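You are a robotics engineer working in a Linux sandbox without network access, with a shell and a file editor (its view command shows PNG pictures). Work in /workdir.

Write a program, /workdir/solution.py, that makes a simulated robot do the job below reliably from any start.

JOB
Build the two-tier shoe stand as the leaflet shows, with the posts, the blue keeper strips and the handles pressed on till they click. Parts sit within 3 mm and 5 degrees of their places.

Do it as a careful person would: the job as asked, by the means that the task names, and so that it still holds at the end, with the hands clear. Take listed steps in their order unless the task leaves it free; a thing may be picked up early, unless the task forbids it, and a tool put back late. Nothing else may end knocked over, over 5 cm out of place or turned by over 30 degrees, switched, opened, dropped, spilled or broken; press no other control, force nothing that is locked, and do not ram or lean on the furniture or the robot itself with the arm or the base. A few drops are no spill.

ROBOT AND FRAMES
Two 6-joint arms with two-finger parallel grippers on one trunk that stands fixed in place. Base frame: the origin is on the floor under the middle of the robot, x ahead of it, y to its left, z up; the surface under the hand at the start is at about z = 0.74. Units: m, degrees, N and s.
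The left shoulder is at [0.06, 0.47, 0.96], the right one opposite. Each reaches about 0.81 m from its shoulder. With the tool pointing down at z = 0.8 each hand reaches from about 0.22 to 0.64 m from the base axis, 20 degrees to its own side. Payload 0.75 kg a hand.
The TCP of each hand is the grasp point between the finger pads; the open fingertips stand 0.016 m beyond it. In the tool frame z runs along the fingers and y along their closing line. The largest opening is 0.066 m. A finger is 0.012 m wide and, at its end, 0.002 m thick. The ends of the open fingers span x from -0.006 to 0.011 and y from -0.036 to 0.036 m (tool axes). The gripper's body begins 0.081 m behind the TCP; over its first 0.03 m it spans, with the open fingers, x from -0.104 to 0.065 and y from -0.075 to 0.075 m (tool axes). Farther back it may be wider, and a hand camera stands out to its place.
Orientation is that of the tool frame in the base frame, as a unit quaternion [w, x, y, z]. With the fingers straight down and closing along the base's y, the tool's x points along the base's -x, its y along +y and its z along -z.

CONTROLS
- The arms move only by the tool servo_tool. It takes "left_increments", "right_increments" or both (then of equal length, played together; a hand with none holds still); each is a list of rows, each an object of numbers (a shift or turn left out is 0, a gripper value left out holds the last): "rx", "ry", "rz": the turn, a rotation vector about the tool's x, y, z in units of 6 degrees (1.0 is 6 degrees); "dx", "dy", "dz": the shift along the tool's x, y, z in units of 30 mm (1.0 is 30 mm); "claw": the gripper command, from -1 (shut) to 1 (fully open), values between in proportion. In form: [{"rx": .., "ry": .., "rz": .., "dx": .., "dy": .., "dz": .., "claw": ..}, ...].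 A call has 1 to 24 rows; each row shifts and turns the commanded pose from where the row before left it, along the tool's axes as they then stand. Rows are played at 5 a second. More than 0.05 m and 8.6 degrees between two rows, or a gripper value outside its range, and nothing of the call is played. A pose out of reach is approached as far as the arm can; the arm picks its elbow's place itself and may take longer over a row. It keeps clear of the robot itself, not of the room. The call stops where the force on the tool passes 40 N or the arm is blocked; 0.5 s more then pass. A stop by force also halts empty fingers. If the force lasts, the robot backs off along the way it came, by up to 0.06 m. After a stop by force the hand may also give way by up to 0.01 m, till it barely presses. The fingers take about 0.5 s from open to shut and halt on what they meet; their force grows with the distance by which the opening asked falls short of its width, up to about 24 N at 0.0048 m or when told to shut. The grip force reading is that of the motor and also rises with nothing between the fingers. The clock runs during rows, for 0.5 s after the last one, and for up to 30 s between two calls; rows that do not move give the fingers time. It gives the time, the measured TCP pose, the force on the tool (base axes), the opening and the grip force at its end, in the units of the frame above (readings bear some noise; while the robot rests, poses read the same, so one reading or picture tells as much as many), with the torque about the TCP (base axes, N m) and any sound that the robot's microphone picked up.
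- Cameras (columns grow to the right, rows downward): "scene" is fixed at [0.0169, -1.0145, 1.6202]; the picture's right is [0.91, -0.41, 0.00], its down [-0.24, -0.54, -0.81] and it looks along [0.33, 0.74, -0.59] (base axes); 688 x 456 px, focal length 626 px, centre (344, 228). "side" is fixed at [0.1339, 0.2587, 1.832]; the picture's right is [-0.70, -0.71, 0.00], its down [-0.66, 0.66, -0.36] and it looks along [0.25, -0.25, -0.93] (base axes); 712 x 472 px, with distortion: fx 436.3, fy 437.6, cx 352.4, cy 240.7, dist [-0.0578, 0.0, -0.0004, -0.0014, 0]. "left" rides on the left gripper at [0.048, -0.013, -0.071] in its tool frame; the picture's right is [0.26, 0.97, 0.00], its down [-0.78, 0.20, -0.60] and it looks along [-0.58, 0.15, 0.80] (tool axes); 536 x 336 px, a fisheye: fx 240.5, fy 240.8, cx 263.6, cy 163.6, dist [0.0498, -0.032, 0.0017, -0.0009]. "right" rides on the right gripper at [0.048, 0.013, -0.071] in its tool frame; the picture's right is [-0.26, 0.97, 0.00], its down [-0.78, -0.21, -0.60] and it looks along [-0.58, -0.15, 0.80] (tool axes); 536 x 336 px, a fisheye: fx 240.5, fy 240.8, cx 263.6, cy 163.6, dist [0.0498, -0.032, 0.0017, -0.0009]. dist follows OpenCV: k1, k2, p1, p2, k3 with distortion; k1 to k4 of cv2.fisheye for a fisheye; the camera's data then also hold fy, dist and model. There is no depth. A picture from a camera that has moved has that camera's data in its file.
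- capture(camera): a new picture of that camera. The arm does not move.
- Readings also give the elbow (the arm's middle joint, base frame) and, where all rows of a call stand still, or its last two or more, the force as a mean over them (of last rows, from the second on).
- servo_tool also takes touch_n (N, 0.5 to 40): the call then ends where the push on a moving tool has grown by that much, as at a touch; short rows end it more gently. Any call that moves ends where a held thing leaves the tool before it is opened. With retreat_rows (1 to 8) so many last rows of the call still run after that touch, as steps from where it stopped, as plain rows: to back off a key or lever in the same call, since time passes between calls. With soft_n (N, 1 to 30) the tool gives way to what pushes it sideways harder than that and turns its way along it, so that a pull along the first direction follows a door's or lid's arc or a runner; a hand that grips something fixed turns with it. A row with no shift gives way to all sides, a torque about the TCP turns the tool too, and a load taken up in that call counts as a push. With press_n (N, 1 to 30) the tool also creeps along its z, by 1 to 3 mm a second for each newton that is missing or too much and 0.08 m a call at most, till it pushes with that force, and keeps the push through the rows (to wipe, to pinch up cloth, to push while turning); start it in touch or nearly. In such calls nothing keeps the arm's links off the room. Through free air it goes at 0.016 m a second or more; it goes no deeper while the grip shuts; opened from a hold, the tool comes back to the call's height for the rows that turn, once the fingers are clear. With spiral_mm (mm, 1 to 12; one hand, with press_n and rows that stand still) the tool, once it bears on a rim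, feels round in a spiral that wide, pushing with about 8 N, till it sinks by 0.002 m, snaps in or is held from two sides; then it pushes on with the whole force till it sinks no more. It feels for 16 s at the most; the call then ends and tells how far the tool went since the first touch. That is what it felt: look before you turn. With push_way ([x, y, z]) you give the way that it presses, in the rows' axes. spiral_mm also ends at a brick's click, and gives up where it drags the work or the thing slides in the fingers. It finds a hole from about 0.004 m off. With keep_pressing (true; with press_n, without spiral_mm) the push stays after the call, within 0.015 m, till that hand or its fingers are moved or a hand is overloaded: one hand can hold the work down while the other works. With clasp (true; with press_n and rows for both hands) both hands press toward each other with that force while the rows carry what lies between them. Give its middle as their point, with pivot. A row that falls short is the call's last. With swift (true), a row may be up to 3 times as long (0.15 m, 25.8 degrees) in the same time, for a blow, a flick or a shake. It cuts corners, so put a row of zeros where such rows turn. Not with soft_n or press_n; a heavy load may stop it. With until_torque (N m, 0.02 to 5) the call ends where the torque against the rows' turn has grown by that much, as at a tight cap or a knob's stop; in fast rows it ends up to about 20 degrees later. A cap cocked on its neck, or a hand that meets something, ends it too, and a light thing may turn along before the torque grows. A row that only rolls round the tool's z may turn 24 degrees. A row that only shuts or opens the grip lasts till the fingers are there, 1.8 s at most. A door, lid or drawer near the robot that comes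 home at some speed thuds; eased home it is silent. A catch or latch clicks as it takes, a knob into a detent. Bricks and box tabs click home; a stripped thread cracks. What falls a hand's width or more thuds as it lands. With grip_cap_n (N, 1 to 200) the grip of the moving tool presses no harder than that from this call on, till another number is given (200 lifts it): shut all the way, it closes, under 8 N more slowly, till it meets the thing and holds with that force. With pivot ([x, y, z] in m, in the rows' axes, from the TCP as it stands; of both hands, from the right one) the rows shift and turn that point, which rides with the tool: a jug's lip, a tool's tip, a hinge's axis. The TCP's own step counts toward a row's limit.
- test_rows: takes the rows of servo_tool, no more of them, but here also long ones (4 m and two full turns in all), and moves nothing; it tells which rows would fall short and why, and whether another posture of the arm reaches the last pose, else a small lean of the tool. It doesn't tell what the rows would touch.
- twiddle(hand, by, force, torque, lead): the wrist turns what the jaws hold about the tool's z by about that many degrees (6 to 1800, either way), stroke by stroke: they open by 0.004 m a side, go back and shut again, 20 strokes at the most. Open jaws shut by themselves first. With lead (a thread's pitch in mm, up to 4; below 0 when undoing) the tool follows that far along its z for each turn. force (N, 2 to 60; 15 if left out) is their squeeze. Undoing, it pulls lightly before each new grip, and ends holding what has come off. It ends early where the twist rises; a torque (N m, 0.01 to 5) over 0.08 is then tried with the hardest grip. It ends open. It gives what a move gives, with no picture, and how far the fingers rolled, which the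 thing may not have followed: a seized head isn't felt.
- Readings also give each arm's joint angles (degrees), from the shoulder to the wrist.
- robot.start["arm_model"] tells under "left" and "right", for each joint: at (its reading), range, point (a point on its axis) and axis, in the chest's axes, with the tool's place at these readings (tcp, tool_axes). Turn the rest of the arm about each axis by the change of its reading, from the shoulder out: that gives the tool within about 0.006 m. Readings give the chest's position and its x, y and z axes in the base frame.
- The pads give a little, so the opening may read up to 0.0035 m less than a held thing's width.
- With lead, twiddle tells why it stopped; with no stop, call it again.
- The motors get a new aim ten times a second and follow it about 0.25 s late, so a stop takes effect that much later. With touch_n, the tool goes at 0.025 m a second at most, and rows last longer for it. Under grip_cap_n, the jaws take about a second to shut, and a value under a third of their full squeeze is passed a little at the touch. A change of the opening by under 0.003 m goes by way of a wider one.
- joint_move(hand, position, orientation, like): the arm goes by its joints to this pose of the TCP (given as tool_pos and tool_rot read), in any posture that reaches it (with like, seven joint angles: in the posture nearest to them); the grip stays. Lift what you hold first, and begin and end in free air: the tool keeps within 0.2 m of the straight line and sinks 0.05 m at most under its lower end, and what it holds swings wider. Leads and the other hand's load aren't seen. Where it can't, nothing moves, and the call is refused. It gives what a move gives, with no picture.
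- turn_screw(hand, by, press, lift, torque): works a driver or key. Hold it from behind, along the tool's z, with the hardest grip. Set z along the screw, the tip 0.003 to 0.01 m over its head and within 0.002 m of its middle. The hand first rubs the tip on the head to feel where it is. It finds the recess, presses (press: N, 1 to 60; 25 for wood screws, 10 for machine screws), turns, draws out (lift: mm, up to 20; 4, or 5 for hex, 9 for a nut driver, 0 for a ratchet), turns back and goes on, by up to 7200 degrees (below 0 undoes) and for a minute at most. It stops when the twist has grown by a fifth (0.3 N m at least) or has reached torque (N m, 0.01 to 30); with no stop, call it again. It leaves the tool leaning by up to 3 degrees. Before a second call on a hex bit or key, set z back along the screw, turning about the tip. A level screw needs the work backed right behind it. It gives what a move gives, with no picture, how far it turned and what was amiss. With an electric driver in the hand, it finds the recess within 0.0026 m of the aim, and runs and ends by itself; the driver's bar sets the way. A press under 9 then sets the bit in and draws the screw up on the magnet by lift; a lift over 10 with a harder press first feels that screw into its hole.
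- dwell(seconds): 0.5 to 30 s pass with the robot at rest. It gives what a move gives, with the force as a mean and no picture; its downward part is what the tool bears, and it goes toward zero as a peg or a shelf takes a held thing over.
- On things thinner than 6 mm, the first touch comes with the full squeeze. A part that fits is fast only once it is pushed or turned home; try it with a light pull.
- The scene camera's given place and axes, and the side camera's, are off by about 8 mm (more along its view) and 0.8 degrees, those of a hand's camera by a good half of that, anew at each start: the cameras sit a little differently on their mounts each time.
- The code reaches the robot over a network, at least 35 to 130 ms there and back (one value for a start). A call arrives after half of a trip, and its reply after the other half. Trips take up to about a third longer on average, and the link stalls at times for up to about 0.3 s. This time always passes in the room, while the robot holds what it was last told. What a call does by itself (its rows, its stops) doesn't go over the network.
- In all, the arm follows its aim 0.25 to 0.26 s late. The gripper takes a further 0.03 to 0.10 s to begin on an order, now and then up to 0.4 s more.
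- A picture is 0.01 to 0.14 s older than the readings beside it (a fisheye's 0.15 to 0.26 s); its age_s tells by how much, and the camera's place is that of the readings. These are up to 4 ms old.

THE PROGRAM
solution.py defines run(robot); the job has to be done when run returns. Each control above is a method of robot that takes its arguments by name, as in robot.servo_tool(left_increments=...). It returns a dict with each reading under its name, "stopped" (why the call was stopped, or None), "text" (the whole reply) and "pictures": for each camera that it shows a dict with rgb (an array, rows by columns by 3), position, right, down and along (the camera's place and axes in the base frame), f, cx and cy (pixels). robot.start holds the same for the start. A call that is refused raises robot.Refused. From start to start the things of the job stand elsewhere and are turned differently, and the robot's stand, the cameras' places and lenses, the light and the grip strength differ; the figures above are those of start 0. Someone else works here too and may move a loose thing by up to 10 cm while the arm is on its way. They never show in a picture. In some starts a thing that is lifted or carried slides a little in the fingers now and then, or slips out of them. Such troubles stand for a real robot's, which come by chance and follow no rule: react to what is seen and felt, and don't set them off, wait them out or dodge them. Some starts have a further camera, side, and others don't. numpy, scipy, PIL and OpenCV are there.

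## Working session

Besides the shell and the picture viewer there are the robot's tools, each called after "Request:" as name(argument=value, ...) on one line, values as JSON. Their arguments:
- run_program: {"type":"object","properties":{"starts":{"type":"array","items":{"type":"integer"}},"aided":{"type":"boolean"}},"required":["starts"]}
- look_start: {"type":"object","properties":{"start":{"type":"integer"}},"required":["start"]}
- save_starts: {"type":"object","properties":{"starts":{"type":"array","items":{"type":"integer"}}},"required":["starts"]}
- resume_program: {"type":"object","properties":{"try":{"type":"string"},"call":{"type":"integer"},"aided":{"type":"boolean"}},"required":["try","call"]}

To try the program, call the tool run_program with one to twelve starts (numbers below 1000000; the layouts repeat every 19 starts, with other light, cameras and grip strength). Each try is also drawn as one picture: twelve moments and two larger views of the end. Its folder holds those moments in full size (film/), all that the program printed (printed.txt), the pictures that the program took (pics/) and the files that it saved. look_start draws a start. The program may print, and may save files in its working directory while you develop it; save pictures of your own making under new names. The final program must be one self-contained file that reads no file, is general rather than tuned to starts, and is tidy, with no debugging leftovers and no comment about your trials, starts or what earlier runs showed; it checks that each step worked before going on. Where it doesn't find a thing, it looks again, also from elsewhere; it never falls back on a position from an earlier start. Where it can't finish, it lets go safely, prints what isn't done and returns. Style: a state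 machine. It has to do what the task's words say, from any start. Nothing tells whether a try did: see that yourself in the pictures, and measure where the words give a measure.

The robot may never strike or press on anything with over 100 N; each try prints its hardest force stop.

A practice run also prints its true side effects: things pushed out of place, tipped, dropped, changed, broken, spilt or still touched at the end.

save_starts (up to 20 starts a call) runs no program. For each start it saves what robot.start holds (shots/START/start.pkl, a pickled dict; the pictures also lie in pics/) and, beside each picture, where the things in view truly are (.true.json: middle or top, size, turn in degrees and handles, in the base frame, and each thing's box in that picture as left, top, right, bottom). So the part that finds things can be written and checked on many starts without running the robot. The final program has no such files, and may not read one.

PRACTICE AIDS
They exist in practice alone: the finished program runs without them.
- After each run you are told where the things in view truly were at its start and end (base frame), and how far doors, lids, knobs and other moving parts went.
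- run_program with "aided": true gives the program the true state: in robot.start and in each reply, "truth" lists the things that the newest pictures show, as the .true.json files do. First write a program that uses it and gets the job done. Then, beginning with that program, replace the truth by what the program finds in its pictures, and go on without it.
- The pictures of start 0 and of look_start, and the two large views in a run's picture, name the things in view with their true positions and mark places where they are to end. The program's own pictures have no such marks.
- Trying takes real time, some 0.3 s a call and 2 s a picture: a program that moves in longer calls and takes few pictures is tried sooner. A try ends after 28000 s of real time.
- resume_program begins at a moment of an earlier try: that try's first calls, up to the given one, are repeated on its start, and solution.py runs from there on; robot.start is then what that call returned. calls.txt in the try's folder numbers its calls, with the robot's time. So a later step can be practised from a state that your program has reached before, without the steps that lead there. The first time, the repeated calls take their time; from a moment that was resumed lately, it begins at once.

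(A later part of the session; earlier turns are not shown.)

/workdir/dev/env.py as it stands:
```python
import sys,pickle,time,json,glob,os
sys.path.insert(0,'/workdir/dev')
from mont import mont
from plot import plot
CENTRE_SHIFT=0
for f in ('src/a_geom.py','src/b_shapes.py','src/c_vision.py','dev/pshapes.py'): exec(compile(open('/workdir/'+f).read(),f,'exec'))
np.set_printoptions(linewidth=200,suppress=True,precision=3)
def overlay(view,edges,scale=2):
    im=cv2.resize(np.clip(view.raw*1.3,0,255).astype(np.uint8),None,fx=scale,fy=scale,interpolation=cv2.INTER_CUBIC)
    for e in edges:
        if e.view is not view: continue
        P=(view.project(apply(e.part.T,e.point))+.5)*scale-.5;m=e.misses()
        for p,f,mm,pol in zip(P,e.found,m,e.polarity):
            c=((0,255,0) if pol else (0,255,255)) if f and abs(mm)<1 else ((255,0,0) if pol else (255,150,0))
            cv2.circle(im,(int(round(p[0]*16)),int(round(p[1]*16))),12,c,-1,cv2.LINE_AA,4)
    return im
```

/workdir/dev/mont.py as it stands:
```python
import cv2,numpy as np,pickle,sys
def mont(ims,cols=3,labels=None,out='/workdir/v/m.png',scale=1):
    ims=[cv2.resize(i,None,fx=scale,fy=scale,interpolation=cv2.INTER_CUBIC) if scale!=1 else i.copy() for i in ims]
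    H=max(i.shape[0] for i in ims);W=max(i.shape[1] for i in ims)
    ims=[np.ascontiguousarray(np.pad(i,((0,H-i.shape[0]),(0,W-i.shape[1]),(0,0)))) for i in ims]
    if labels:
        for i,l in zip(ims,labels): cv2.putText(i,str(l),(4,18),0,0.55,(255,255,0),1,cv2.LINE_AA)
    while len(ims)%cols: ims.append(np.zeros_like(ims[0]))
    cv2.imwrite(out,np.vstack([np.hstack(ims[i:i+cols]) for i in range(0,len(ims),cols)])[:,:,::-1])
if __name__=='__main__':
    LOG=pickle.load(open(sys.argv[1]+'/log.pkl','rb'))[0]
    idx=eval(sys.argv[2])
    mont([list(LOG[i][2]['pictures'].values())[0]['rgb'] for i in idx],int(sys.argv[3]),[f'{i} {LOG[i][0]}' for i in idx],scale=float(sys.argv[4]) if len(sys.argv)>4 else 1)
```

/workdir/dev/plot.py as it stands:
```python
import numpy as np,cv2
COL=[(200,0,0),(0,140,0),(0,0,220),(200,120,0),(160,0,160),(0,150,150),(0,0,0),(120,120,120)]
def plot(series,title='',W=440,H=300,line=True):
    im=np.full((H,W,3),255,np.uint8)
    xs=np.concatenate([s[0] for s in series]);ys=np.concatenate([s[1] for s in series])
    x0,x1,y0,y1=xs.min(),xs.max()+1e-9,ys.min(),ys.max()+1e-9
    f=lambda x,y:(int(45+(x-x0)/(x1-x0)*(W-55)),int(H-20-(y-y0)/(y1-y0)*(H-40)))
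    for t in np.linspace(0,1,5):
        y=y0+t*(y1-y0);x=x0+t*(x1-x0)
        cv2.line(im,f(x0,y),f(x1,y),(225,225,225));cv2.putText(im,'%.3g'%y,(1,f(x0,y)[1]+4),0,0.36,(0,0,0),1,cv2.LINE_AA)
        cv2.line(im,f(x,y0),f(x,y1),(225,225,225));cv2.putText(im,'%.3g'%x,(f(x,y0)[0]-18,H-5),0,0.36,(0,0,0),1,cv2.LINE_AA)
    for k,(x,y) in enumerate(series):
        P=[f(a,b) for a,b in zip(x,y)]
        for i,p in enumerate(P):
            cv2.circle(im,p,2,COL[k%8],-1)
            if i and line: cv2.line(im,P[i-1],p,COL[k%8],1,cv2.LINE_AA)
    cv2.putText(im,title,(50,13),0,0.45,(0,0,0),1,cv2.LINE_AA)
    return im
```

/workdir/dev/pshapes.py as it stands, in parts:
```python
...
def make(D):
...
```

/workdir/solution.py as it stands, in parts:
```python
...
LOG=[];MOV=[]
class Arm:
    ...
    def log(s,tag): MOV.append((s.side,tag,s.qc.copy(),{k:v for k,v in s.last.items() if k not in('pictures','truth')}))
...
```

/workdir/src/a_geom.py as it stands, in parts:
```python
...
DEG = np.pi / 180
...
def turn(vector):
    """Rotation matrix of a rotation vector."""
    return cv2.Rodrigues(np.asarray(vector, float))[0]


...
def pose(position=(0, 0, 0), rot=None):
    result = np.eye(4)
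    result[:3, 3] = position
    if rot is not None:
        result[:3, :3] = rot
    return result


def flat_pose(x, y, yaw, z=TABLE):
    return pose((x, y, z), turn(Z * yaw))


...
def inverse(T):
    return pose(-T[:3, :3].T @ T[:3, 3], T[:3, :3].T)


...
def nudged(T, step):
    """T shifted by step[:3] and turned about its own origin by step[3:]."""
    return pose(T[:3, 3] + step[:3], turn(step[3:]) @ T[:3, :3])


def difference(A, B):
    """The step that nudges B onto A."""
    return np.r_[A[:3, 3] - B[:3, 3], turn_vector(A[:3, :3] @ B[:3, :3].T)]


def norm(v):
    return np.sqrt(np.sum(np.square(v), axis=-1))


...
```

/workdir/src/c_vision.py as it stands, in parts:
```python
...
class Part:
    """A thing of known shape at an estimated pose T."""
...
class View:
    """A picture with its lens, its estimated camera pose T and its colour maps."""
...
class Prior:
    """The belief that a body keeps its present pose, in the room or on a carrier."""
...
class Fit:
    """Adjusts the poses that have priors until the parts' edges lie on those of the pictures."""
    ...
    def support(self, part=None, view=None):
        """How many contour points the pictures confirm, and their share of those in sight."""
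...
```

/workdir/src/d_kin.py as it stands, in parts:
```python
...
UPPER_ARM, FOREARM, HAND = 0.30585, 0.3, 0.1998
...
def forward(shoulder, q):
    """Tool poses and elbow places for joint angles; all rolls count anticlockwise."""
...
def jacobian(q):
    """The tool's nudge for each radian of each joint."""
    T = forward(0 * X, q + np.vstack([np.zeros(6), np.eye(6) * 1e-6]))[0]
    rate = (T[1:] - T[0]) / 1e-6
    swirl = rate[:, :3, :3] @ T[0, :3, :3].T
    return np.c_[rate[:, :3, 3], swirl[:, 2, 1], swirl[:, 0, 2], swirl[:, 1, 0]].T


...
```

```bash
cd /workdir; cat runs/005_start2/printed.txt | tail; ls -la runs/005_start2/pics | tail -5; ls runs/005_start2/pics | wc -l; cat solution.py | tail -120
```

```text
-rw-r--r-- 1 agent agent 235210 Jan  1  1970 178_right.png
-rw-r--r-- 1 agent agent    279 Jan  1  1970 180_right.json
-rw-r--r-- 1 agent agent 234280 Jan  1  1970 180_right.png
-rw-r--r-- 1 agent agent    277 Jan  1  1970 183_right.json
-rw-r--r-- 1 agent agent 233024 Jan  1  1970 183_right.png
140

def spaced(a, b, step):
    """Points about one step apart between a and b, the ends left out."""
    a, b = np.asarray(a, float), np.asarray(b, float)
    count = max(1, int(round(norm(b - a) / step)))
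    return a + np.outer((np.arange(count) + 0.5) / count, b - a)


# ---------------------------------------------------------------- kinematics

UPPER_ARM, FOREARM, HAND = 0.30585, 0.3, 0.1998
ELBOW_CRANK = 11.227 * DEG
JOINT_LOW = np.array([-110, -60, 31, -115, 15, -168]) * DEG
JOINT_HIGH = np.array([110, 67, 160, 115, 122, 168]) * DEG


def spin(axis, angles):
    """Rotations about one coordinate axis by an array of angles."""
    i, j = (axis + 1) % 3, (axis + 2) % 3
    rot = np.zeros(np.shape(angles) + (3, 3))
    rot[..., axis, axis] = 1
    rot[..., i, i] = rot[..., j, j] = np.cos(angles)
    rot[..., j, i] = np.sin(angles)
    rot[..., i, j] = -rot[..., j, i]
    return rot


def forward(shoulder, q):
    """Tool poses and elbow places for joint angles; all rolls count anticlockwise."""
    heading = spin(2, q[..., 0])
    elbow = shoulder + UPPER_ARM * (heading @ spin(1, q[..., 1] + ELBOW_CRANK))[..., 2]
    forearm = heading @ spin(1, q[..., 1] + q[..., 2])
    T = np.zeros(q.shape[:-1] + (4, 4))
    T[..., :3, :3] = forearm @ spin(2, q[..., 3]) @ spin(1, q[..., 4]) @ spin(2, q[..., 5])
    T[..., :3, 3] = elbow + FOREARM * forearm[..., 2] + HAND * T[..., :3, 2]
    T[..., 3, 3] = 1
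    return T, elbow


def backward(shoulder, T):
    """Joint angles for tool poses; a pose out of reach gives a stretched arm."""
    wrist = T[..., :3, 3] - HAND * T[..., :3, 2] - shoulder
    span = np.clip(norm(wrist), 0.05, UPPER_ARM + FOREARM - 1e-6)
    heading = np.arctan2(wrist[..., 1], wrist[..., 0])
    bend = np.arccos((span ** 2 - UPPER_ARM ** 2 - FOREARM ** 2) / (2 * UPPER_ARM * FOREARM))
    lean = np.arctan2(norm(wrist[..., :2]), wrist[..., 2])
    lean = lean - np.arccos((span ** 2 + UPPER_ARM ** 2 - FOREARM ** 2) / (2 * UPPER_ARM * span))
    rest = np.swapaxes(spin(2, heading) @ spin(1, lean + bend), -1, -2) @ T[..., :3, :3]
    return np.stack([heading, lean - ELBOW_CRANK, bend + ELBOW_CRANK,
                     np.arctan2(rest[..., 1, 2], rest[..., 0, 2]), np.arccos(np.clip(rest[..., 2, 2], -1, 1)),
                     np.arctan2(rest[..., 2, 1], -rest[..., 2, 0])], axis=-1)


def within_range(q):
    return ((q > JOINT_LOW) & (q < JOINT_HIGH)).all(-1)


def jacobian(q):
    """The tool's nudge for each radian of each joint."""
    T = forward(0 * X, q + np.vstack([np.zeros(6), np.eye(6) * 1e-6]))[0]
    rate = (T[1:] - T[0]) / 1e-6
    swirl = rate[:, :3, :3] @ T[0, :3, :3].T
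    return np.c_[rate[:, :3, 3], swirl[:, 2, 1], swirl[:, 0, 2], swirl[:, 1, 0]].T


def tool_axes(heading, lean, roll=0.0):
    """The tool pointing down, leant out toward a heading and rolled about itself."""
    return spin(2, heading) @ spin(1, np.pi - lean) @ spin(2, roll)


import pickle
LOG=[];MOV=[]
class Arm:
    def __init__(s,robot,side):
        s.r=robot;s.side=side;s.sg=1 if side=='right' else -1;s.sh=np.array([.06,-.47*s.sg,.96]);s.last=robot.start
    def q(s): return np.array(s.last[s.side+'_joint angles'])[[0,1,3,4,5,6]]*[s.sg,1,1,s.sg,1,s.sg]*DEG
    def log(s,tag): MOV.append((s.side,tag,s.qc.copy(),{k:v for k,v in s.last.items() if k not in('pictures','truth')}))
    def sync(s,q):
        T=forward(s.sh,q)[0];x,y,z,w=Rotation.from_matrix(T[:3,:3]).as_quat()
        s.last=s.r.joint_move(hand=s.side,position=T[:3,3].tolist(),orientation=[float(v) for v in (w,x,y,z)]);s.qc=q.copy();s.log('sync')
    def go(s,q,tag='',n=1,hold=0,claw=None):
        while 1:
            T=forward(s.sh,np.linspace(s.qc,q,n+1))[0];D=[inverse(a)@b for a,b in zip(T,T[1:])]
            V=np.array([np.r_[d[:3,3]/.03,turn_vector(d[:3,:3])/6/DEG] for d in D])
            if norm(V[:,:3]).max()<1.2 and norm(V[:,3:]).max()<1.4: break
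            n+=1
        rows=[dict(zip('dx dy dz rx ry rz'.split(),v.tolist())) for v in V]+[{'dx':0.}]*hold
        if claw is not None: rows[0]['claw']=claw
        for i in range(0,len(rows),24): s.last=s.r.servo_tool(**{s.side+'_increments':rows[i:i+24]})
        s.qc=q.copy();s.log(tag)
    def snap(s,tag=''): LOG.append((tag,s.side,s.r.capture(camera=s.side),s.last,len(MOV)))
def run(robot):
    L=Arm(robot,'left');R=Arm(robot,'right')
    fc=np.array(robot.start['truth'][0]['centre']);rng=np.random.default_rng(int(fc[0]*1e4+fc[1]*1e3))
    home=lambda A:backward(A.sh,pose((.3,-.45*A.sg,1.1),tool_axes(0,0)))
    for A in (L,R): A.sync(A.q());A.go(home(A))
    for A in (L,R):
        k=0
        while k<22:
            p=np.array([rng.uniform(.25,.58),-A.sg*rng.uniform(-.02,.4),rng.uniform(.83,1.08)])
            T=pose(p,tool_axes(A.sg*rng.uniform(-.3,1.7),rng.uniform(0,.9),rng.uniform(-np.pi,np.pi)));q=backward(A.sh,T)
            if not within_range(q): continue
            if unit(fc-apply(T,[.048,0,-.071]))@T[:3,:3]@unit(np.array([-.3,-.15*A.sg,.95]))<0.86: continue
            Ts=forward(A.sh,np.linspace(A.qc,q,20))[0]
            P=np.vstack([apply(t,[[0,.04,.02],[0,-.04,.02],[-.11,0,-.09],[.07,0,-.08],[0,.08,-.08],[0,-.08,-.08],[0,0,-.2]]) for t in Ts])
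            if (P[:,2]<np.where(P[:,1]<fc[1]-.12,.985,.83)).any() or (P[:,0]>fc[0]+.09+.4*(P[:,2]-.76)).any(): continue
            k+=1
            A.go(q,'big',hold=2);A.snap('cal')
            if k%4==0:
                A.sync(q)
            if k%5==0:
                for j in range(3): A.go(q+rng.choice([-1,1],6)*rng.uniform(.7,1,6)*np.array([1,2.5,2,1,1,1])*DEG,'small',n=4,hold=2);A.snap('small')
        A.go(backward(A.sh,pose((.3,-.3*A.sg,1.1),tool_axes(0,0))));A.go(home(A))
    L.go(backward(L.sh,pose((.33,.08,1.07),tool_axes(-80*DEG,55*DEG))))
    for yaw,cl in ((-90,1),(-45,1),(0,1),(90,1),(180,1),(90,-1)):
        R.go(backward(R.sh,pose((.33,-.13,1.02),tool_axes(yaw*DEG,0))),hold=5,claw=cl);L.last=R.last;L.snap('grip')
    R.go(home(R));L.go(home(L))
    for cl in (-1,-.7,-.3,.2,1):
        for A in (L,R): A.go(A.qc,hold=5,claw=cl);A.snap('claw')
    pickle.dump((LOG,MOV),open('log.pkl','wb'))
```

View /workdir/start0/pics/000_scene.png

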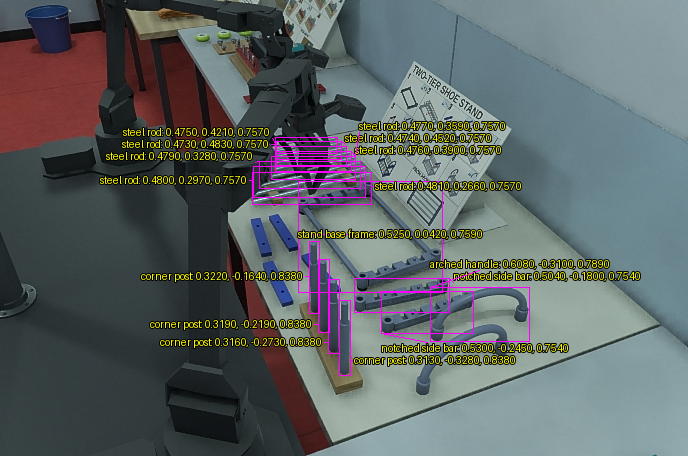

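View /workdir/start0/pics/000_side.png

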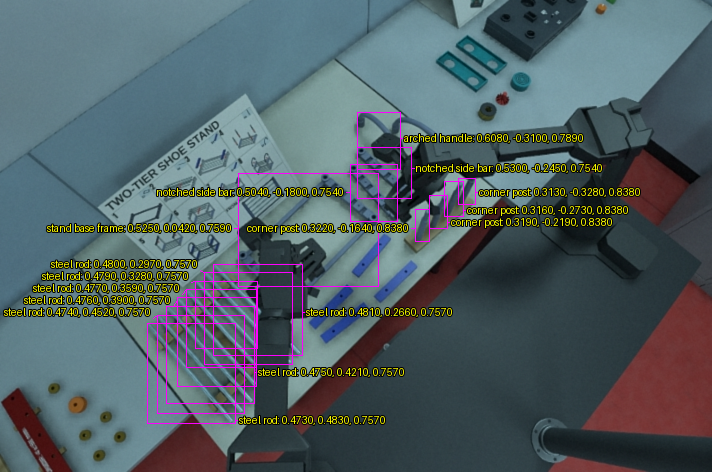

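```bash
cd /workdir; ls runs/005_start2/pics/*.png | xargs -n1 basename | tr '\n' ' '; cat > /tmp/replay.py <<'E'
import pickle,json,glob,signal,numpy as np
src=open('/workdir/runs/005_start2/solution.py').read().replace("pickle.dump((LOG,MOV),open('log.pkl','wb'))","print('END')")
g={};exec(src,g)
import sys
st=pickle.load(open('/workdir/shots/2/start.pkl','rb'))
tr=json.load(open(glob.glob('/workdir/shots/2/pics/*scene.true.json')[0]))
print(str(tr)[:300])
class R:
    n=0
    start={**st,'truth':tr if isinstance(tr,list) else tr['things']}
    def f(s,nm):
        s.n+=1
        if s.n>170: print(s.n,nm,flush=True)
        return st
    def joint_move(s,**k): return s.f('jm')
    def servo_tool(s,**k): return s.f('servo')
    def capture(s,**k): return s.f('cap')
signal.alarm(100)
g['run'](R())
E
timeout 120 python3 /tmp/replay.py | tr '\n' ' '
```

```text
000_left.png 000_right.png 000_scene.png 000_side.png 007_left.png 010_left.png 012_left.png 015_left.png 018_left.png 021_left.png 023_left.png 025_left.png 028_left.png 030_left.png 033_left.png 037_left.png 039_left.png 041_left.png 044_left.png 046_left.png 048_left.png 051_left.png 055_left.png 057_left.png 060_left.png 062_left.png 064_left.png 067_left.png 070_left.png 073_left.png 076_left.png 078_left.png 081_left.png 084_left.png 086_left.png 089_left.png 093_left.png 095_left.png 100_right.png 102_right.png 105_right.png 107_right.png 110_right.png 113_right.png 115_right.png 117_right.png 120_right.png 124_right.png 127_right.png 131_right.png 134_right.png 137_right.png 139_right.png 141_right.png 145_right.png 147_right.png 152_right.png 154_right.png 156_right.png 158_right.png 161_right.png 163_right.png 165_right.png 168_right.png 171_right.png 173_right.png 175_right.png 178_right.png 180_right.png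 183_right.png 
```

```bash
cd /workdir; ls shots/2 shots/2/pics; sed -i 's/signal.alarm(100)/signal.alarm(40)/; s/if s.n>170/if s.n>0/' /tmp/replay.py; timeout 60 python3 -u /tmp/replay.py > /tmp/o.txt 2>&1; head -c 400 /tmp/o.txt; echo; tail -5 /tmp/o.txt
```

```text
shots/2:
pics
start.pkl

shots/2/pics:
000_left.json
000_left.png
000_left.true.json
000_right.json
000_right.png
000_right.true.json
000_scene.json
000_scene.png
000_scene.true.json
000_side.json
000_side.png
000_side.true.json
{'time_s': 0.0, 'things': [{'name': 'stand base frame', 'centre': [0.486, 0.051, 0.759], 'size': [0.334, 0.204, 0.038], 'yaw': -90.0, 'tilt': 0, 'foot_top_z': [0.74, 0.778], 'box': [334, 160, 451, 278]}, {'name': 'steel rod', 'centre': [0.499, 0.482, 0.757], 'size': [0.324, 0.01, 0.01], 'yaw': -5.0,
1 jm
2 servo
3 jm
4 servo
5 servo
6 cap
7 servo
8 cap
9 servo
10 cap
11 servo
12 cap
13 jm
14 servo
150 cap
151 servo
152 cap
153 servo
154 capbash:  1832 Alarm clock                timeout 60 python3 -u /tmp/replay.py > /tmp/o.txt 2>&1
```

```bash
cd /workdir; cat > /tmp/a.py <<'E'
exec(open('dev/env.py').read());exec(open('src/d_kin.py').read())
def Q(r,side):
    sg=1 if side=='right' else -1
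    return np.array(r[side+'_joint angles'])[[0,1,3,4,5,6]]*[sg,1,1,sg,1,sg]*DEG
for run in ('005_start10','005_start13'):
    LOG,MOV=pickle.load(open(f'runs/{run}/log.pkl','rb'))
    for side in ('left','right'):
        M=[m for m in MOV if m[0]==side]
        if run=='005_start10' and side=='left':
          for a,b in zip(M,M[1:]):
            q0,q1=Q(a[3],side),Q(b[3],side);T,el=forward(0*X,q1)
            w=T[:3,3]-.2*T[:3,2]
            print(b[1].ljust(5),np.round((q1-q0)/DEG,1),'e',np.round((q1-b[2])/DEG,2),'r',np.round([norm(el[:2]),norm(w[:2]),norm(T[:2,3])],2))
print(MOV[5][3]['text'])
E
python3 /tmp/a.py
```

```text
      [ 29.4 -30.7  15.    0.2  16.   29.1] e [-0.54  1.79 -0.48  0.2  -0.11 -0.64] r [0.05 0.25 0.25]
big   [ -35.9   55.   -48.6   12.9  -21.9 -108.7] e [ 0.49  0.97 -0.   -0.37  0.45  0.58] r [0.22 0.52 0.57]
big   [ -1.  -44.6  43.7 -15.1   9.4 158.4] e [ 0.2   1.43  0.16  0.15 -0.15 -0.11] r [0.01 0.31 0.33]
big   [-18.8  26.1 -19.7  47.8 -12.2  34.2] e [ 0.22  0.1   1.17 -0.1   0.14 -0.46] r [0.14 0.44 0.51]
big   [ 24.4 -16.9  18.1 -29.6  -2.    2.3] e [-0.18  1.94 -0.4   0.01  0.5  -0.09] r [0.06 0.35 0.4 ]
sync  [ 0.1 -0.1  0.2  0.  -0.2  0. ] e [-0.08  1.84 -0.2   0.01  0.3  -0.09] r [0.06 0.35 0.4 ]
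big   [  3.2  22.9  -5.8 -22.1 -19.2 -29. ] e [-0.17  0.39  0.55  0.27  0.28 -0.16] r [0.17 0.44 0.49]
small [ 0.8 -0.1 -1.3 -0.9 -1.   0.8] e [-0.29  2.6   0.67  0.32  0.26 -0.22] r [0.17 0.45 0.5 ]
small [ 0.2 -0.3 -0.2 -0.3  0.9  0.3] e [-0.13  2.25  1.01 -0.07 -0.53  0.05] r [0.17 0.44 0.5 ]
small [ 0.2  2.8 -0.2  1.5  0.7  0.2] e [ 0.1   0.51  0.52 -0.22 -0.    0.19] r [0.18 0.45 0.5 ]
big   [ -5.9  22.9 -35.3  -3.5   9.  -79.2] e [0.09 0.59 0.28 0.03 0.39 0.43] r [0.26 0.55 0.61]
big   [ -3.7 -29.3  33.   -3.  -11.  -64.7] e [ 0.36  2.6  -0.36  0.02  0.53  0.53] r [0.15 0.44 0.52]
big   [  5.5 -26.1  10.9   1.9  31.8 143.4] e [-0.07  1.47  0.26  0.23  0.03 -0.36] r [0.02 0.32 0.35]
sync  [0. 0. 0. 0. 0. 0.] e [-0.07  1.47  0.26  0.23  0.03 -0.36] r [0.02 0.32 0.35]
big   [ 26.1  22.   15.5 -57.9 -37.9  -2.1] e [-0.07  0.33 -0.17  0.45  0.16 -0.02] r [0.13 0.37 0.47]
big   [-39.9   1.7 -24.1  75.6  27.7 -86.2] e [ 0.14 -0.16  1.29 -0.09 -0.22  0.27] r [0.14 0.43 0.44]
small [ 0.5  0.   0.  -0.6 -0.1  0.6] e [-0.17  1.81 -0.12  0.06  0.52  0.07] r [0.14 0.43 0.44]
small [ 0.3  2.5 -1.9  1.5 -0.7 -1.4] e [ 0.02 -0.    1.14 -0.19 -0.1   0.38] r [0.15 0.44 0.45]
small [ 0.   0.4 -0.3 -1.6  0.  -0.3] e [ 0.04  0.43  0.7  -0.07 -0.06  0.01] r [0.15 0.44 0.45]
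big   [-23.8 -10.3   5.6  38.6   7.3  89.2] e [-0.12  2.04  0.05 -0.3  -0.22 -0.31] r [0.1  0.4  0.43]
big   [  22.    15.8  -30.1  -44.9   12.6 -101. ] e [ 0.08  0.44  0.77  0.02 -0.27  0.45] r [0.18 0.48 0.48]
sync  [ 0.   0.  -0.1  0.   0.   0. ] e [ 0.08  0.44  0.67  0.02 -0.27  0.45] r [0.18 0.48 0.48]
big   [-15.  -39.2  78.1  43.7 -60.2 -33.5] e [ 0.43  1.07  0.15 -0.44  0.01  0.68] r [0.02 0.22 0.32]
big   [ 42.8  33.7 -51.4 -67.7  35.8  54.9] e [ 0.1   0.06  0.96  0.27  0.03 -0.01] r [0.15 0.44 0.47]
big   [ 14.6  -4.8  15.1 -15.2 -22.5  59.6] e [-0.15  2.29 -0.26  0.66  0.37 -0.77] r [0.13 0.39 0.47]
small [ 1.1 -2.6 -0.2 -1.5  0.5  1.8] e [-0.04  2.01  0.95 -0.02 -0.07  0.16] r [0.12 0.39 0.48]
small [-1.2  3.1 -0.6  1.8 -1.1 -1.7] e [ 0.46  0.31  0.6  -0.03  0.68  0.32] r [0.13 0.4  0.48]
small [-0.8 -2.5 -0.3 -0.1 -0.5 -0.5] e [-0.07  2.34  0.36  0.13  0.14 -0.35] r [0.12 0.39 0.48]
big   [ -44.2   16.3  -27.4   78.8   -3.1 -181.7] e [ 0.58  0.32  1.03 -0.63 -0.37  0.78] r [0.19 0.48 0.61]
sync  [-0.3  0.1 -0.1  0.1  0.  -0.2] e [ 0.28  0.42  0.93 -0.53 -0.37  0.58] r [0.2  0.48 0.61]
big   [ 25.   28.  -34.6 -61.6  35.2 251. ] e [-0.15  0.83  0.07  0.4   0.34 -0.09] r [0.28 0.58 0.61]
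big   [   1.8  -43.3   64.1   31.5  -47.5 -100.7] e [-0.07  2.04 -0.18 -0.76  0.64  1.06] r [0.13 0.39 0.5 ]
big   [-0.9 -0.8 -2.6 -6.7 11.8  1.8] e [ 0.26  1.98  0.92 -0.2  -0.2   0.32] r [0.12 0.39 0.48]
big   [ -4.5 -13.5   1.2  -1.5  14.5   0.7] e [ 0.24  2.38 -0.55  0.18  0.4   0.27] r [0.05 0.35 0.42]
sync  [-0.2 -0.4  0.4  0.   0.  -0.3] e [ 0.04  1.98 -0.15  0.18  0.4  -0.03] r [0.05 0.34 0.42]
small [-1.  -2.5  1.9  1.  -1.  -0.9] e [-0.    1.7   0.02  0.21  0.35 -0.1 ] r [0.04 0.33 0.41]
small [ 0.  -0.1  0.3 -1.5 -0.1  1.1] e [-0.25  1.69  0.16  0.62  0.06 -0.78] r [0.04 0.33 0.41]
small [ 1.8  3.  -3.1  0.9 -0.1  0.8] e [ 0.04  0.2   0.74 -0.34 -0.07  0.08] r [0.05 0.35 0.43]
big   [ 36.1  28.3 -42.4 -49.6  44.6 162. ] e [-0.09  0.29  1.08  0.39 -0.4   0.16] r [0.19 0.49 0.49]
big   [ -60.9   -7.7   10.1   68.8  -15.4 -137.6] e [ 0.16  2.31  0.04 -0.69  0.06  0.27] r [0.16 0.46 0.49]
      [ 21.  -29.9  23.7 -21.5  14.8 -63.1] e [-0.49  1.47  0.03  0.2  -0.2   0.21] r [0.  0.3 0.3]
      [ 30.3 -10.2   8.9   0.    1.1  29.9] e [-0.74  1.19  0.02  0.2  -0.11 -0.44] r [0.05 0.25 0.24]
      [-37.7  17.1   4.1 -51.4 -58.5  72.8] e [ 0.25 -0.48  0.27  0.72  0.6  -0.49] r [0.04 0.33 0.47]
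      [ 38.4 -17.   -3.1  51.   58.2 -71.9] e [-0.04  1.29  1.02 -0.2  -0.41  0.46] r [0.05 0.25 0.24]
      [ 0.2 -0.4 -0.1  0.1  0.2 -0.3] e [ 0.16  0.89  0.92 -0.1  -0.21  0.16] r [0.05 0.25 0.24]
      [ 0.   0.  -0.1  0.   0.   0. ] e [ 0.16  0.89  0.82 -0.1  -0.21  0.16] r [0.05 0.25 0.24]
      [ 0.  -0.1  0.   0.   0.   0. ] e [ 0.16  0.79  0.82 -0.1  -0.21  0.16] r [0.05 0.25 0.24]
      [ 0.1  0.   0.  -0.1  0.   0. ] e [ 0.26  0.79  0.82 -0.2  -0.21  0.16] r [0.05 0.25 0.24]
      [-0.2 -0.1  0.   0.3 -0.1  0. ] e [ 0.06  0.69  0.82  0.1  -0.31  0.16] r [0.05 0.25 0.24]
time_s: 15.8
left_tool_pos: [0.3923, 0.2335, 1.0157]
left_tool_rot: [-0.013, 0.676, 0.737, -0.007]
left_contact_force: [10.0, -7.5, 1.3]
left_mean force: [9.4, -6.83, 1.41]
left_moment: [-0.16, -0.13, 0.06]
left_grip_width: 0.066
left_finger_force: 0.2
left_joint angles: [35.1, 10.8, 0.0, 84.6, 0.6, 86.3, -50.1]
left_elbow: [0.1538, 0.4041, 1.244]
right_tool_pos: [0.3024, -0.4476, 1.093]
right_tool_rot: [-0.011, 0.002, 1.0, -0.002]
right_contact_force: [5.1, 0.7, 1.0]
right_mean force: [5.0, 0.92, 1.54]
right_moment: [0.04, -0.14, -0.02]
right_grip_width: 0.066
right_finger_force: 0.1
right_joint angles: [5.4, -20.7, 0.0, 104.7, -0.1, 97.3, 5.5]
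right_elbow: [0.01, -0.475, 1.2621]
left joints allow a turn about the tool's z of: [120.0, -220.0]
chest position: [-0.0001, -0.0, 0.96]
chest axes: [[1.0, 0.0, 0.0], [0.0, 1.0, 0.0], [0.0, 0.0, 1.0]]
```

```bash
cd /workdir; cat > /tmp/b.py <<'E'
exec(open('dev/env.py').read());exec(open('src/d_kin.py').read())
S=make(D)
out={}
for run,st in (('005_start10',10),('005_start13',13)):
    LOG,MOV=pickle.load(open(f'runs/{run}/log.pkl','rb'))
    tr=[t for t in json.load(open(f'shots/{st}/pics/000_scene.true.json'))['things'] if 'frame' in t['name']][0]
    F=Part(S['frame'],flat_pose(*tr['centre'][:2],(tr['yaw']+90)*DEG))
    for side in ('left','right'):
        rec=[];ims=[];last=np.zeros(6)
        for i,(tag,sd,rep,rd,n) in enumerate(LOG):
            if sd!=side or tag not in('cal','small'): continue
            pic=rep['pictures'][side];best=None
            for init in (last,np.zeros(6)):
                v=View(pic);T0=v.T.copy();v.T=nudged(v.T,init)
                f=Fit([(v,F)],[Prior(v,[.01]*3+[.05]*3)],[],(24,16,12,8,4,3,2,2))
                if best is None or f.support()[0]>best[0].support()[0]: best=(f,v)
                if f.support()[1]>.7: break
            f,v=best;n,fr=f.support();d=difference(v.T,T0)
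            if fr>.6 and n>100: last=d;rec.append((T0,v.T,f.evidence,rd,tag,i))
            if st==10 and side=='left': print(i,tag,n,round(fr,2),np.round(d[:3]*1e3,1),np.round(d[3:]/DEG,2),np.round(np.sqrt(np.diag(f.covariance))*np.r_[[1e3]*3,[1/DEG]*3],2))
        out[st,side]=rec;print(st,side,len(rec))
print({k:v for k,v in pic.items() if k!='rgb'})
pickle.dump(out,open('/tmp/cal.pkl','wb'))
E
python3 /tmp/b.py
```

```text
0 cal 364 0.96 [-4.1 -8.4  5.5] [ 3.29 -2.12  0.26] [1.22 2.57 1.26 0.33 0.25 0.15]
1 cal 483 0.93 [ 1.6 -0.7 11. ] [ 4.11 -2.25  0.45] [1.03 2.59 2.11 0.25 0.17 0.18]
2 cal 682 0.97 [ -9.3 -10.4  13. ] [ 2.32 -3.79 -0.05] [0.87 2.22 0.83 0.22 0.13 0.13]
3 cal 467 0.83 [ 0.1 -4.6 14.8] [ 3.72 -1.99 -0.15] [1.04 1.76 1.87 0.23 0.2  0.11]
4 cal 463 0.78 [-1.1  0.1  8.7] [ 3.84 -1.41 -1.54] [0.35 0.97 0.88 0.14 0.11 0.11]
5 small 476 0.8 [-1.9 -0.2  7.9] [ 3.73 -1.18 -1.29] [0.38 1.04 0.88 0.15 0.11 0.11]
6 small 480 0.8 [-1.9  0.   8. ] [ 3.71 -1.2  -1.27] [0.37 1.03 0.9  0.15 0.11 0.11]
7 small 470 0.78 [-0.8  0.5  8.6] [ 3.65 -1.18 -1.43] [0.32 0.8  0.81 0.13 0.11 0.1 ]
8 cal 463 0.89 [-5.1 -0.9  2.6] [ 3.72 -1.52 -0.8 ] [0.22 0.77 0.35 0.11 0.09 0.07]
9 cal 535 0.87 [-6.8 -3.4  1.3] [ 3.32 -1.57 -1.15] [0.5  1.3  0.67 0.15 0.12 0.1 ]
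10 cal 454 0.91 [2.  2.2 9.2] [ 4.02 -1.56 -0.08] [0.95 2.36 2.03 0.25 0.17 0.17]
11 cal 412 0.68 [-7.9 -0.9 -8. ] [ 2.69 -0.39 -2.95] [0.75 0.85 1.81 0.15 0.19 0.16]
12 cal 475 0.92 [-2.  -3.4  5.5] [ 3.52 -2.57 -0.68] [0.59 2.64 1.53 0.2  0.15 0.24]
13 small 477 0.92 [-2.1 -3.5  5.7] [ 3.6  -2.52 -0.7 ] [0.59 2.64 1.54 0.2  0.15 0.24]
14 small 454 0.93 [-2.7 -4.3  5.5] [ 3.59 -2.57 -0.6 ] [0.55 2.53 1.64 0.19 0.16 0.23]
15 small 470 0.95 [-2.4 -5.4  5.7] [ 3.7  -2.46 -0.52] [0.54 2.6  1.47 0.19 0.15 0.24]
16 cal 581 0.94 [-7.4 -7.3 12.3] [ 1.56 -4.3  -0.54] [0.72 2.64 1.09 0.21 0.12 0.18]
17 cal 458 0.95 [-2.7 -5.5  3.5] [ 3.63 -2.65  0.39] [0.65 3.93 3.75 0.28 0.35 0.24]
18 cal 392 0.74 [ 6.2 -0.1 -8.4] [ 2.99 -3.62  0.22] [3.73 6.41 3.43 0.29 0.21 0.6 ]
19 cal 455 0.87 [-4.1 -0.3  3.4] [ 3.79 -0.34 -1.38] [0.49 1.83 1.25 0.25 0.15 0.15]
20 cal 442 0.73 [-7.5  1.1  4.5] [ 3.07  0.79 -2.31] [0.47 0.56 1.12 0.12 0.12 0.09]
21 small 472 0.72 [-8.   1.   4.3] [ 3.15  0.89 -2.15] [0.5  0.59 1.16 0.12 0.13 0.09]
22 small 441 0.72 [-7.8  1.1  4.5] [ 3.08  0.77 -2.25] [0.46 0.56 1.11 0.12 0.12 0.09]
23 small 460 0.7 [-8.1  0.9  4.1] [ 3.16  0.73 -2.14] [0.48 0.62 1.16 0.13 0.13 0.09]
24 cal 576 0.91 [-10.7  -8.3   2.9] [ 2.4  -2.58 -0.89] [0.56 0.92 0.97 0.12 0.14 0.08]
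25 cal 282 0.8 [ 1.  -0.2  6.9] [ 4.24 -0.97 -0.55] [0.68 0.81 0.56 0.15 0.17 0.08]
26 cal 460 0.91 [-6.5 -1.6  6.1] [ 3.22 -0.8  -1.73] [0.39 0.75 0.96 0.14 0.11 0.1 ]
27 cal 520 0.95 [-5.5 -1.1  6.9] [ 3.53 -0.85 -1.49] [0.41 0.84 1.05 0.13 0.12 0.1 ]
28 cal 553 0.92 [-4.3 -0.1  6.6] [ 3.69 -1.31 -0.71] [0.63 1.46 1.89 0.16 0.18 0.14]
29 small 553 0.9 [-4.4  0.3  6.2] [ 3.61 -1.39 -0.7 ] [0.67 1.55 1.82 0.17 0.17 0.14]
30 small 549 0.9 [-3.7  0.7  5.5] [ 3.61 -1.39 -0.75] [0.69 1.63 1.91 0.18 0.17 0.15]
31 small 572 0.93 [-4.5  0.1  6.6] [ 3.61 -1.25 -0.71] [0.64 1.46 1.39 0.17 0.13 0.13]
32 cal 167 0.75 [0.1 1.  3.2] [ 4.    0.98 -0.5 ] [5.23 6.81 8.02 0.91 0.81 0.22]
33 cal 581 0.94 [-4.1 -3.1  9.6] [ 2.76 -3.25  0.29] [0.76 2.52 1.04 0.22 0.14 0.18]
10 left 34
10 right 33
13 left 34
13 right 34
{'position': array([ 0.446, -0.167,  1.081]), 'right': array([-0.265, -0.964, -0.019]), 'down': array([-0.782,  0.203,  0.59 ]), 'along': array([-0.565,  0.171, -0.807]), 'f': 240.5, 'cx': 263.6, 'cy': 163.6, 'fy': 240.8, 'dist': array([ 0.05 , -0.032,  0.002, -0.001]), 'model': 'fisheye', 'age_s': 0.234}
```

```bash
cd /workdir; cat > /tmp/c.py <<'E'
exec(open('dev/env.py').read());exec(open('src/d_kin.py').read())
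from scipy.optimize import least_squares
out=pickle.load(open('/tmp/cal.pkl','rb'))
def Q(r,side):
    sg=1 if side=='right' else -1;sh=np.array([.06,-.47*sg,.96])
    q=np.array(r[side+'_joint angles'])[[0,1,3,4,5,6]]*[sg,1,1,sg,1,sg]*DEG
    w,x,y,z=r[side+'_tool_rot'];T=pose(r[side+'_tool_pos'],Rotation.from_quat([x,y,z,w]).as_matrix())
    J=jacobian(q);d=difference(T,forward(sh,q)[0]);W=np.array([1/1e-4]*3+[1/(.04*DEG)]*3)
    Q.d.append(d)
    return q+np.linalg.lstsq(np.vstack([J*W[:,None],np.eye(6)/(.03*DEG)]),np.r_[d*W,np.zeros(6)],rcond=None)[0]
Q.d=[]
def grav(q):
    def U(q):
        T,el=forward(0*X,q);w=T[...,:3,3]-HAND*T[...,:3,2]
        return (0.8*el[...,2]*.6+0.7*(el+w)[...,2]/2+0.9*(w+.1*T[...,:3,2])[...,2])*9.81
    u=U(q+np.vstack([np.zeros(6),np.eye(6)*1e-6]));return -(u[1:]-u[0])/1e-6
for (st,side),rec in out.items():
    sg=1 if side=='right' else -1;sh=np.array([.06,-.47*sg,.96])
    qs=[Q(r[3],side) for r in rec];G=[grav(q) for q in qs]
    Ms=[inverse(forward(sh,q)[0])@r[0] for q,r in zip(qs,rec)]
    M=nudged(Ms[0],np.mean([difference(m,Ms[0]) for m in Ms],0))
    if st==10: print(side,np.round(M[:3,3]*1e3,2),np.round(M[:3,:3].T,4).tolist())
    L=[np.linalg.cholesky(np.linalg.inv(np.linalg.inv(r[2])+np.diag([.0003**2]*3+[(.05*DEG)**2]*3))).T for r in rec]
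    sgn=[np.zeros(6)]+[np.tanh((b-a)/(.3*DEG)) for a,b in zip(qs,qs[1:])]
    names=dict(off=(6,2*DEG),mt=(3,.005),mr=(3,.5*DEG),fr=(3,np.array([.0005,.0005,.3*DEG])),flex=(6,1*DEG),tilt=(2,1*DEG),base=(3,.005),lash=(6,.3*DEG),gain=(6,.02))
    def res(x,use,full=False):
        p={k:np.zeros(n) for k,(n,s) in names.items()};i=0
        for k in use: n,s=names[k];p[k]=x[i:i+n]*s;i+=n
        o=[];E=[]
        for q,g,r,l,s in zip(qs,G,rec,L,sgn):
            T=pose(sh+p['base'],turn(np.r_[p['tilt'],0]))@forward(0*X,q+p['off']+p['flex']*g+p['lash']*s+p['gain']*(q-np.mean(qs,0)))[0]@nudged(M,np.r_[p['mt'],p['mr']])
            F=flat_pose(.6+p['fr'][0],p['fr'][1],p['fr'][2])@inverse(flat_pose(.6,0,0))
            d=difference(F@r[1],T);o.append(l@d);E.append(d)
        if full: return p,np.array(o),np.array(E)
        return np.r_[np.ravel(o),x]
    for use in (['off','mt','mr','fr'],['off','mt','mr','fr','flex'],['off','mt','mr','fr','flex','tilt','base'],['off','mt','mr','fr','flex','lash'],['off','mt','mr','fr','flex','gain']):
        s=least_squares(res,np.zeros(sum(names[k][0] for k in use)),args=(use,),loss='soft_l1',max_nfev=12)
        p,o,E=res(s.x,use,True)
        print(st,side,use[4:],'cost %.0f'%s.cost,'med|E|',np.round(np.median(abs(E),0)*np.r_[[1e3]*3,[1/DEG]*3],2))
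        if len(use)>4: print('      ',{k:np.round(p[k]*(1e3 if k in('mt','base') else 100 if k=='gain' else 1/DEG),2).tolist() for k in (use if len(use)==5 else use[5:]) if k!='fr'})
d=np.array(Q.d);print(d.mean(0)*1e3,d.std(0)*1e3)
E
python3 /tmp/c.py
```

```text
left [ 48.24 -13.13 -70.66] [[0.2556, 0.9668, -0.0006], [-0.7758, 0.2048, -0.5969], [-0.5769, 0.153, 0.8023]]
10 left [] cost 209 med|E| [0.77 1.7  0.96 0.28 0.12 0.1 ]
10 left ['flex'] cost 192 med|E| [0.78 1.24 0.97 0.2  0.09 0.1 ]
       {'off': [-1.13, 0.59, -1.25, 3.98, 0.86, -0.92], 'mt': [2.38, -0.27, -10.14], 'mr': [-0.2, 0.07, -0.06], 'flex': [0.0, -0.01, 0.27, -0.36, -0.66, 0.0]}
10 left ['flex', 'tilt', 'base'] cost 104 med|E| [0.27 0.48 0.44 0.06 0.08 0.05]
       {'tilt': [0.24, -0.9], 'base': [1.5, -3.86, 1.57]}
10 left ['flex', 'lash'] cost 187 med|E| [0.75 1.17 0.88 0.2  0.1  0.1 ]
       {'lash': [0.01, 0.02, 0.03, -0.05, -0.01, -0.01]}
10 left ['flex', 'gain'] cost 188 med|E| [0.88 1.41 1.17 0.21 0.1  0.12]
       {'gain': [-0.36, 0.89, 0.14, 0.76, 0.14, 0.04]}
right [ 47.95  12.82 -70.99] [[-0.2571, 0.9664, -0.0005], [-0.7749, -0.2064, -0.5974], [-0.5774, -0.1532, 0.802]]
10 right [] cost 87 med|E| [0.87 0.89 1.14 0.11 0.2  0.06]
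10 right ['flex'] cost 181 med|E| [2.71 2.82 1.03 0.38 0.26 0.13]
       {'off': [-0.45, 0.59, 0.01, 0.99, 1.78, 1.12], 'mt': [-3.66, -5.87, 1.88], 'mr': [-0.1, -0.19, 0.11], 'flex': [0.0, -0.02, -0.23, -0.14, -0.15, 0.0]}
10 right ['flex', 'tilt', 'base'] cost 108 med|E| [1.44 1.05 1.33 0.14 0.16 0.1 ]
       {'tilt': [0.45, 0.58], 'base': [1.89, 0.05, -0.18]}
10 right ['flex', 'lash'] cost 185 med|E| [2.3  2.66 1.03 0.37 0.22 0.16]
       {'lash': [-0.05, -0.04, 0.03, -0.03, -0.02, 0.0]}
10 right ['flex', 'gain'] cost 112 med|E| [1.58 1.54 0.88 0.28 0.2  0.11]
       {'gain': [0.16, -0.03, 0.49, 0.25, 0.29, 0.13]}
13 left [] cost 65 med|E| [0.61 0.51 1.01 0.09 0.15 0.04]
13 left ['flex'] cost 79 med|E| [0.7  0.86 1.   0.12 0.18 0.04]
       {'off': [0.09, -0.4, 0.45, -0.7, -0.06, -3.35], 'mt': [2.33, -5.19, 4.79], 'mr': [0.5, -0.2, -0.17], 'flex': [-0.0, 0.02, -0.11, 0.22, -0.08, 0.0]}
13 left ['flex', 'tilt', 'base'] cost 36 med|E| [0.56 0.45 0.73 0.13 0.09 0.04]
       {'tilt': [-0.03, 0.3], 'base': [-3.06, -0.97, -1.93]}
13 left ['flex', 'lash'] cost 94 med|E| [0.87 1.11 0.93 0.19 0.17 0.04]
       {'lash': [-0.0, 0.01, 0.0, -0.01, 0.01, -0.02]}
13 left ['flex', 'gain'] cost 66 med|E| [0.74 0.9  0.9  0.11 0.16 0.04]
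       {'gain': [0.21, 0.47, 0.13, -0.24, 0.12, 0.03]}
13 right [] cost 60 med|E| [0.51 0.42 0.59 0.09 0.16 0.06]
13 right ['flex'] cost 62 med|E| [0.5  0.63 0.53 0.12 0.15 0.06]
       {'off': [0.91, -0.21, 0.51, -2.09, -0.47, -2.14], 'mt': [0.84, -3.43, 5.4], 'mr': [-0.18, 0.08, -0.1], 'flex': [-0.0, 0.02, -0.13, 0.11, 0.09, 0.0]}
13 right ['flex', 'tilt', 'base'] cost 54 med|E| [0.74 0.54 0.65 0.11 0.13 0.07]
       {'tilt': [-0.05, -0.19], 'base': [-0.9, -1.12, -0.73]}
13 right ['flex', 'lash'] cost 60 med|E| [0.49 0.65 0.55 0.12 0.15 0.05]
       {'lash': [0.0, -0.0, -0.01, 0.0, -0.01, -0.03]}
13 right ['flex', 'gain'] cost 57 med|E| [0.52 0.58 0.57 0.1  0.15 0.06]
       {'gain': [0.03, -0.42, -0.07, 0.22, -0.28, -0.02]}
[-0.003 -0.032  0.077 -0.151  0.145 -0.157] [0.234 0.225 0.318 1.112 1.257 1.168]
```

```bash
cd /workdir; sed -i "s/loss='soft_l1',max_nfev=12/method='lm',max_nfev=200/" /tmp/c.py; sed -i "s/\['off','mt','mr','fr','flex','lash'\],\['off','mt','mr','fr','flex','gain'\]/['off','mt','mr','fr','tilt'],['off','mt','mr','fr','tilt','base'],['off','mt','mr','fr','flex','tilt','base','lash','gain']/; s/in (\['off','mt','mr','fr'\],\['off','mt','mr','fr','flex'\],/in (['off','mt','mr','fr'],/" /tmp/c.py; timeout 500 python3 /tmp/c.py; python3 - <<'E'
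import pickle
for s in (0,1,2,3,10,13):
    d=pickle.load(open(f'/workdir/shots/{s}/start.pkl','rb'));print(d['chest position'],d['chest axes'])
E
```

```text
left [ 48.24 -13.13 -70.66] [[0.2556, 0.9668, -0.0006], [-0.7758, 0.2048, -0.5969], [-0.5769, 0.153, 0.8023]]
10 left [] cost 869 med|E| [0.88 2.23 1.18 0.24 0.13 0.16]
10 left ['flex', 'tilt', 'base'] cost 484 med|E| [0.33 0.55 0.72 0.08 0.07 0.06]
       {'tilt': [0.19, -1.2], 'base': [6.93, -0.52, -3.1]}
10 left ['tilt'] cost 589 med|E| [0.28 0.52 0.45 0.07 0.04 0.08]
       {'off': [-1.2, 0.83, 0.01, 3.59, 0.77, -1.16], 'mt': [2.34, 0.6, -9.6], 'mr': [-0.04, 0.09, -0.08], 'tilt': [0.28, -0.94]}
10 left ['tilt', 'base'] cost 527 med|E| [0.32 0.62 0.76 0.09 0.06 0.06]
       {'base': [7.51, 0.04, -3.26]}
10 left ['flex', 'tilt', 'base', 'lash', 'gain'] cost 410 med|E| [0.34 0.51 0.46 0.06 0.06 0.08]
       {'tilt': [0.3, -1.16], 'base': [5.09, 0.32, -1.31], 'lash': [-0.02, -0.01, -0.01, -0.01, -0.01, -0.01], 'gain': [-0.27, 2.27, 0.2, -0.61, -0.6, 0.01]}
right [ 47.95  12.82 -70.99] [[-0.2571, 0.9664, -0.0005], [-0.7749, -0.2064, -0.5974], [-0.5774, -0.1532, 0.802]]
10 right [] cost 128 med|E| [0.96 0.92 1.05 0.13 0.2  0.06]
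10 right ['flex', 'tilt', 'base'] cost 37 med|E| [0.42 0.53 0.57 0.08 0.07 0.05]
       {'tilt': [0.14, 0.63], 'base': [3.05, -1.45, 0.71]}
10 right ['tilt'] cost 41 med|E| [0.4  0.61 0.84 0.09 0.09 0.06]
       {'off': [-0.51, -0.22, -0.53, 0.82, 1.67, 1.22], 'mt': [-3.36, -7.05, 4.55], 'mr': [-0.28, -0.22, 0.13], 'tilt': [0.2, 0.53]}
10 right ['tilt', 'base'] cost 37 med|E| [0.46 0.54 0.65 0.08 0.07 0.05]
       {'base': [2.64, -1.81, 1.21]}
10 right ['flex', 'tilt', 'base', 'lash', 'gain'] cost 35 med|E| [0.42 0.59 0.7  0.08 0.08 0.05]
       {'tilt': [0.17, 0.58], 'base': [2.52, -1.87, 1.42], 'lash': [-0.0, -0.01, -0.0, -0.0, -0.01, -0.0], 'gain': [-0.01, 0.24, 0.21, -0.21, 0.1, 0.03]}
13 left [] cost 92 med|E| [0.54 0.67 1.01 0.08 0.14 0.05]
13 left ['flex', 'tilt', 'base'] cost 44 med|E| [0.57 0.53 0.72 0.12 0.08 0.04]
       {'tilt': [0.01, 0.34], 'base': [-3.4, -0.77, -1.72]}
13 left ['tilt'] cost 59 med|E| [0.71 0.46 0.9  0.09 0.14 0.04]
       {'off': [0.16, -0.14, -0.39, -0.62, 0.01, -3.09], 'mt': [2.47, -4.91, 4.94], 'mr': [0.45, -0.21, -0.16], 'tilt': [-0.03, 0.31]}
13 left ['tilt', 'base'] cost 46 med|E| [0.56 0.54 0.82 0.13 0.08 0.04]
       {'base': [-3.7, -0.39, -0.87]}
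13 left ['flex', 'tilt', 'base', 'lash', 'gain'] cost 42 med|E| [0.57 0.55 0.74 0.11 0.09 0.05]
       {'tilt': [0.03, 0.36], 'base': [-3.48, -0.64, -1.6], 'lash': [-0.0, 0.01, -0.01, -0.01, -0.01, -0.01], 'gain': [0.01, 0.18, 0.04, 0.09, -0.04, 0.0]}
13 right [] cost 99 med|E| [0.53 0.51 0.53 0.09 0.15 0.07]
13 right ['flex', 'tilt', 'base'] cost 78 med|E| [0.65 0.65 0.84 0.11 0.14 0.07]
       {'tilt': [0.03, -0.26], 'base': [-0.96, -1.04, -0.02]}
13 right ['tilt'] cost 85 med|E| [0.65 0.74 0.61 0.13 0.13 0.06]
       {'off': [0.9, 0.21, -0.22, -1.98, -0.41, -2.18], 'mt': [0.83, -3.36, 5.33], 'mr': [-0.15, 0.09, -0.11], 'tilt': [-0.08, -0.17]}
13 right ['tilt', 'base'] cost 82 med|E| [0.64 0.7  0.62 0.12 0.13 0.07]
       {'base': [-0.89, -1.04, -0.41]}
13 right ['flex', 'tilt', 'base', 'lash', 'gain'] cost 69 med|E| [0.64 0.58 0.67 0.09 0.13 0.07]
       {'tilt': [0.06, -0.28], 'base': [-1.39, -1.6, 0.94], 'lash': [-0.01, -0.01, -0.01, -0.01, -0.01, -0.03], 'gain': [-0.04, -0.73, 0.12, -0.29, -0.1, -0.01]}
[-0.003 -0.032  0.077 -0.151  0.145 -0.157] [0.234 0.225 0.318 1.112 1.257 1.168]
[-0.0001, -0.0001, 0.96] [[1.0, 0.0004, 0.0], [-0.0004, 1.0, 0.0], [0.0, 0.0, 1.0]]
[-0.0002, -0.0, 0.96] [[1.0, 0.0, 0.0], [0.0, 1.0, 0.0], [0.0, 0.0, 1.0]]
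[0.0001, -0.0001, 0.96] [[1.0, 0.0, 0.0], [0.0, 1.0, 0.0], [0.0, 0.0, 1.0]]
[0.0, 0.0001, 0.96] [[1.0, 0.0, 0.0], [0.0, 1.0, 0.0], [0.0, 0.0, 1.0]]
[-0.0, -0.0001, 0.96] [[1.0, 0.0, 0.0], [0.0, 1.0, 0.0], [0.0, 0.0, 1.0]]
[-0.0001, -0.0, 0.96] [[1.0, 0.0004, 0.0], [-0.0004, 1.0, 0.0], [0.0, 0.0, 1.0]]
```

```bash
cd /workdir; python3 dev/mont.py runs/003_start0 "[12,13,14,17,20,21,22,24,25,26,27,30]" 3
```

```text
(no output)
```

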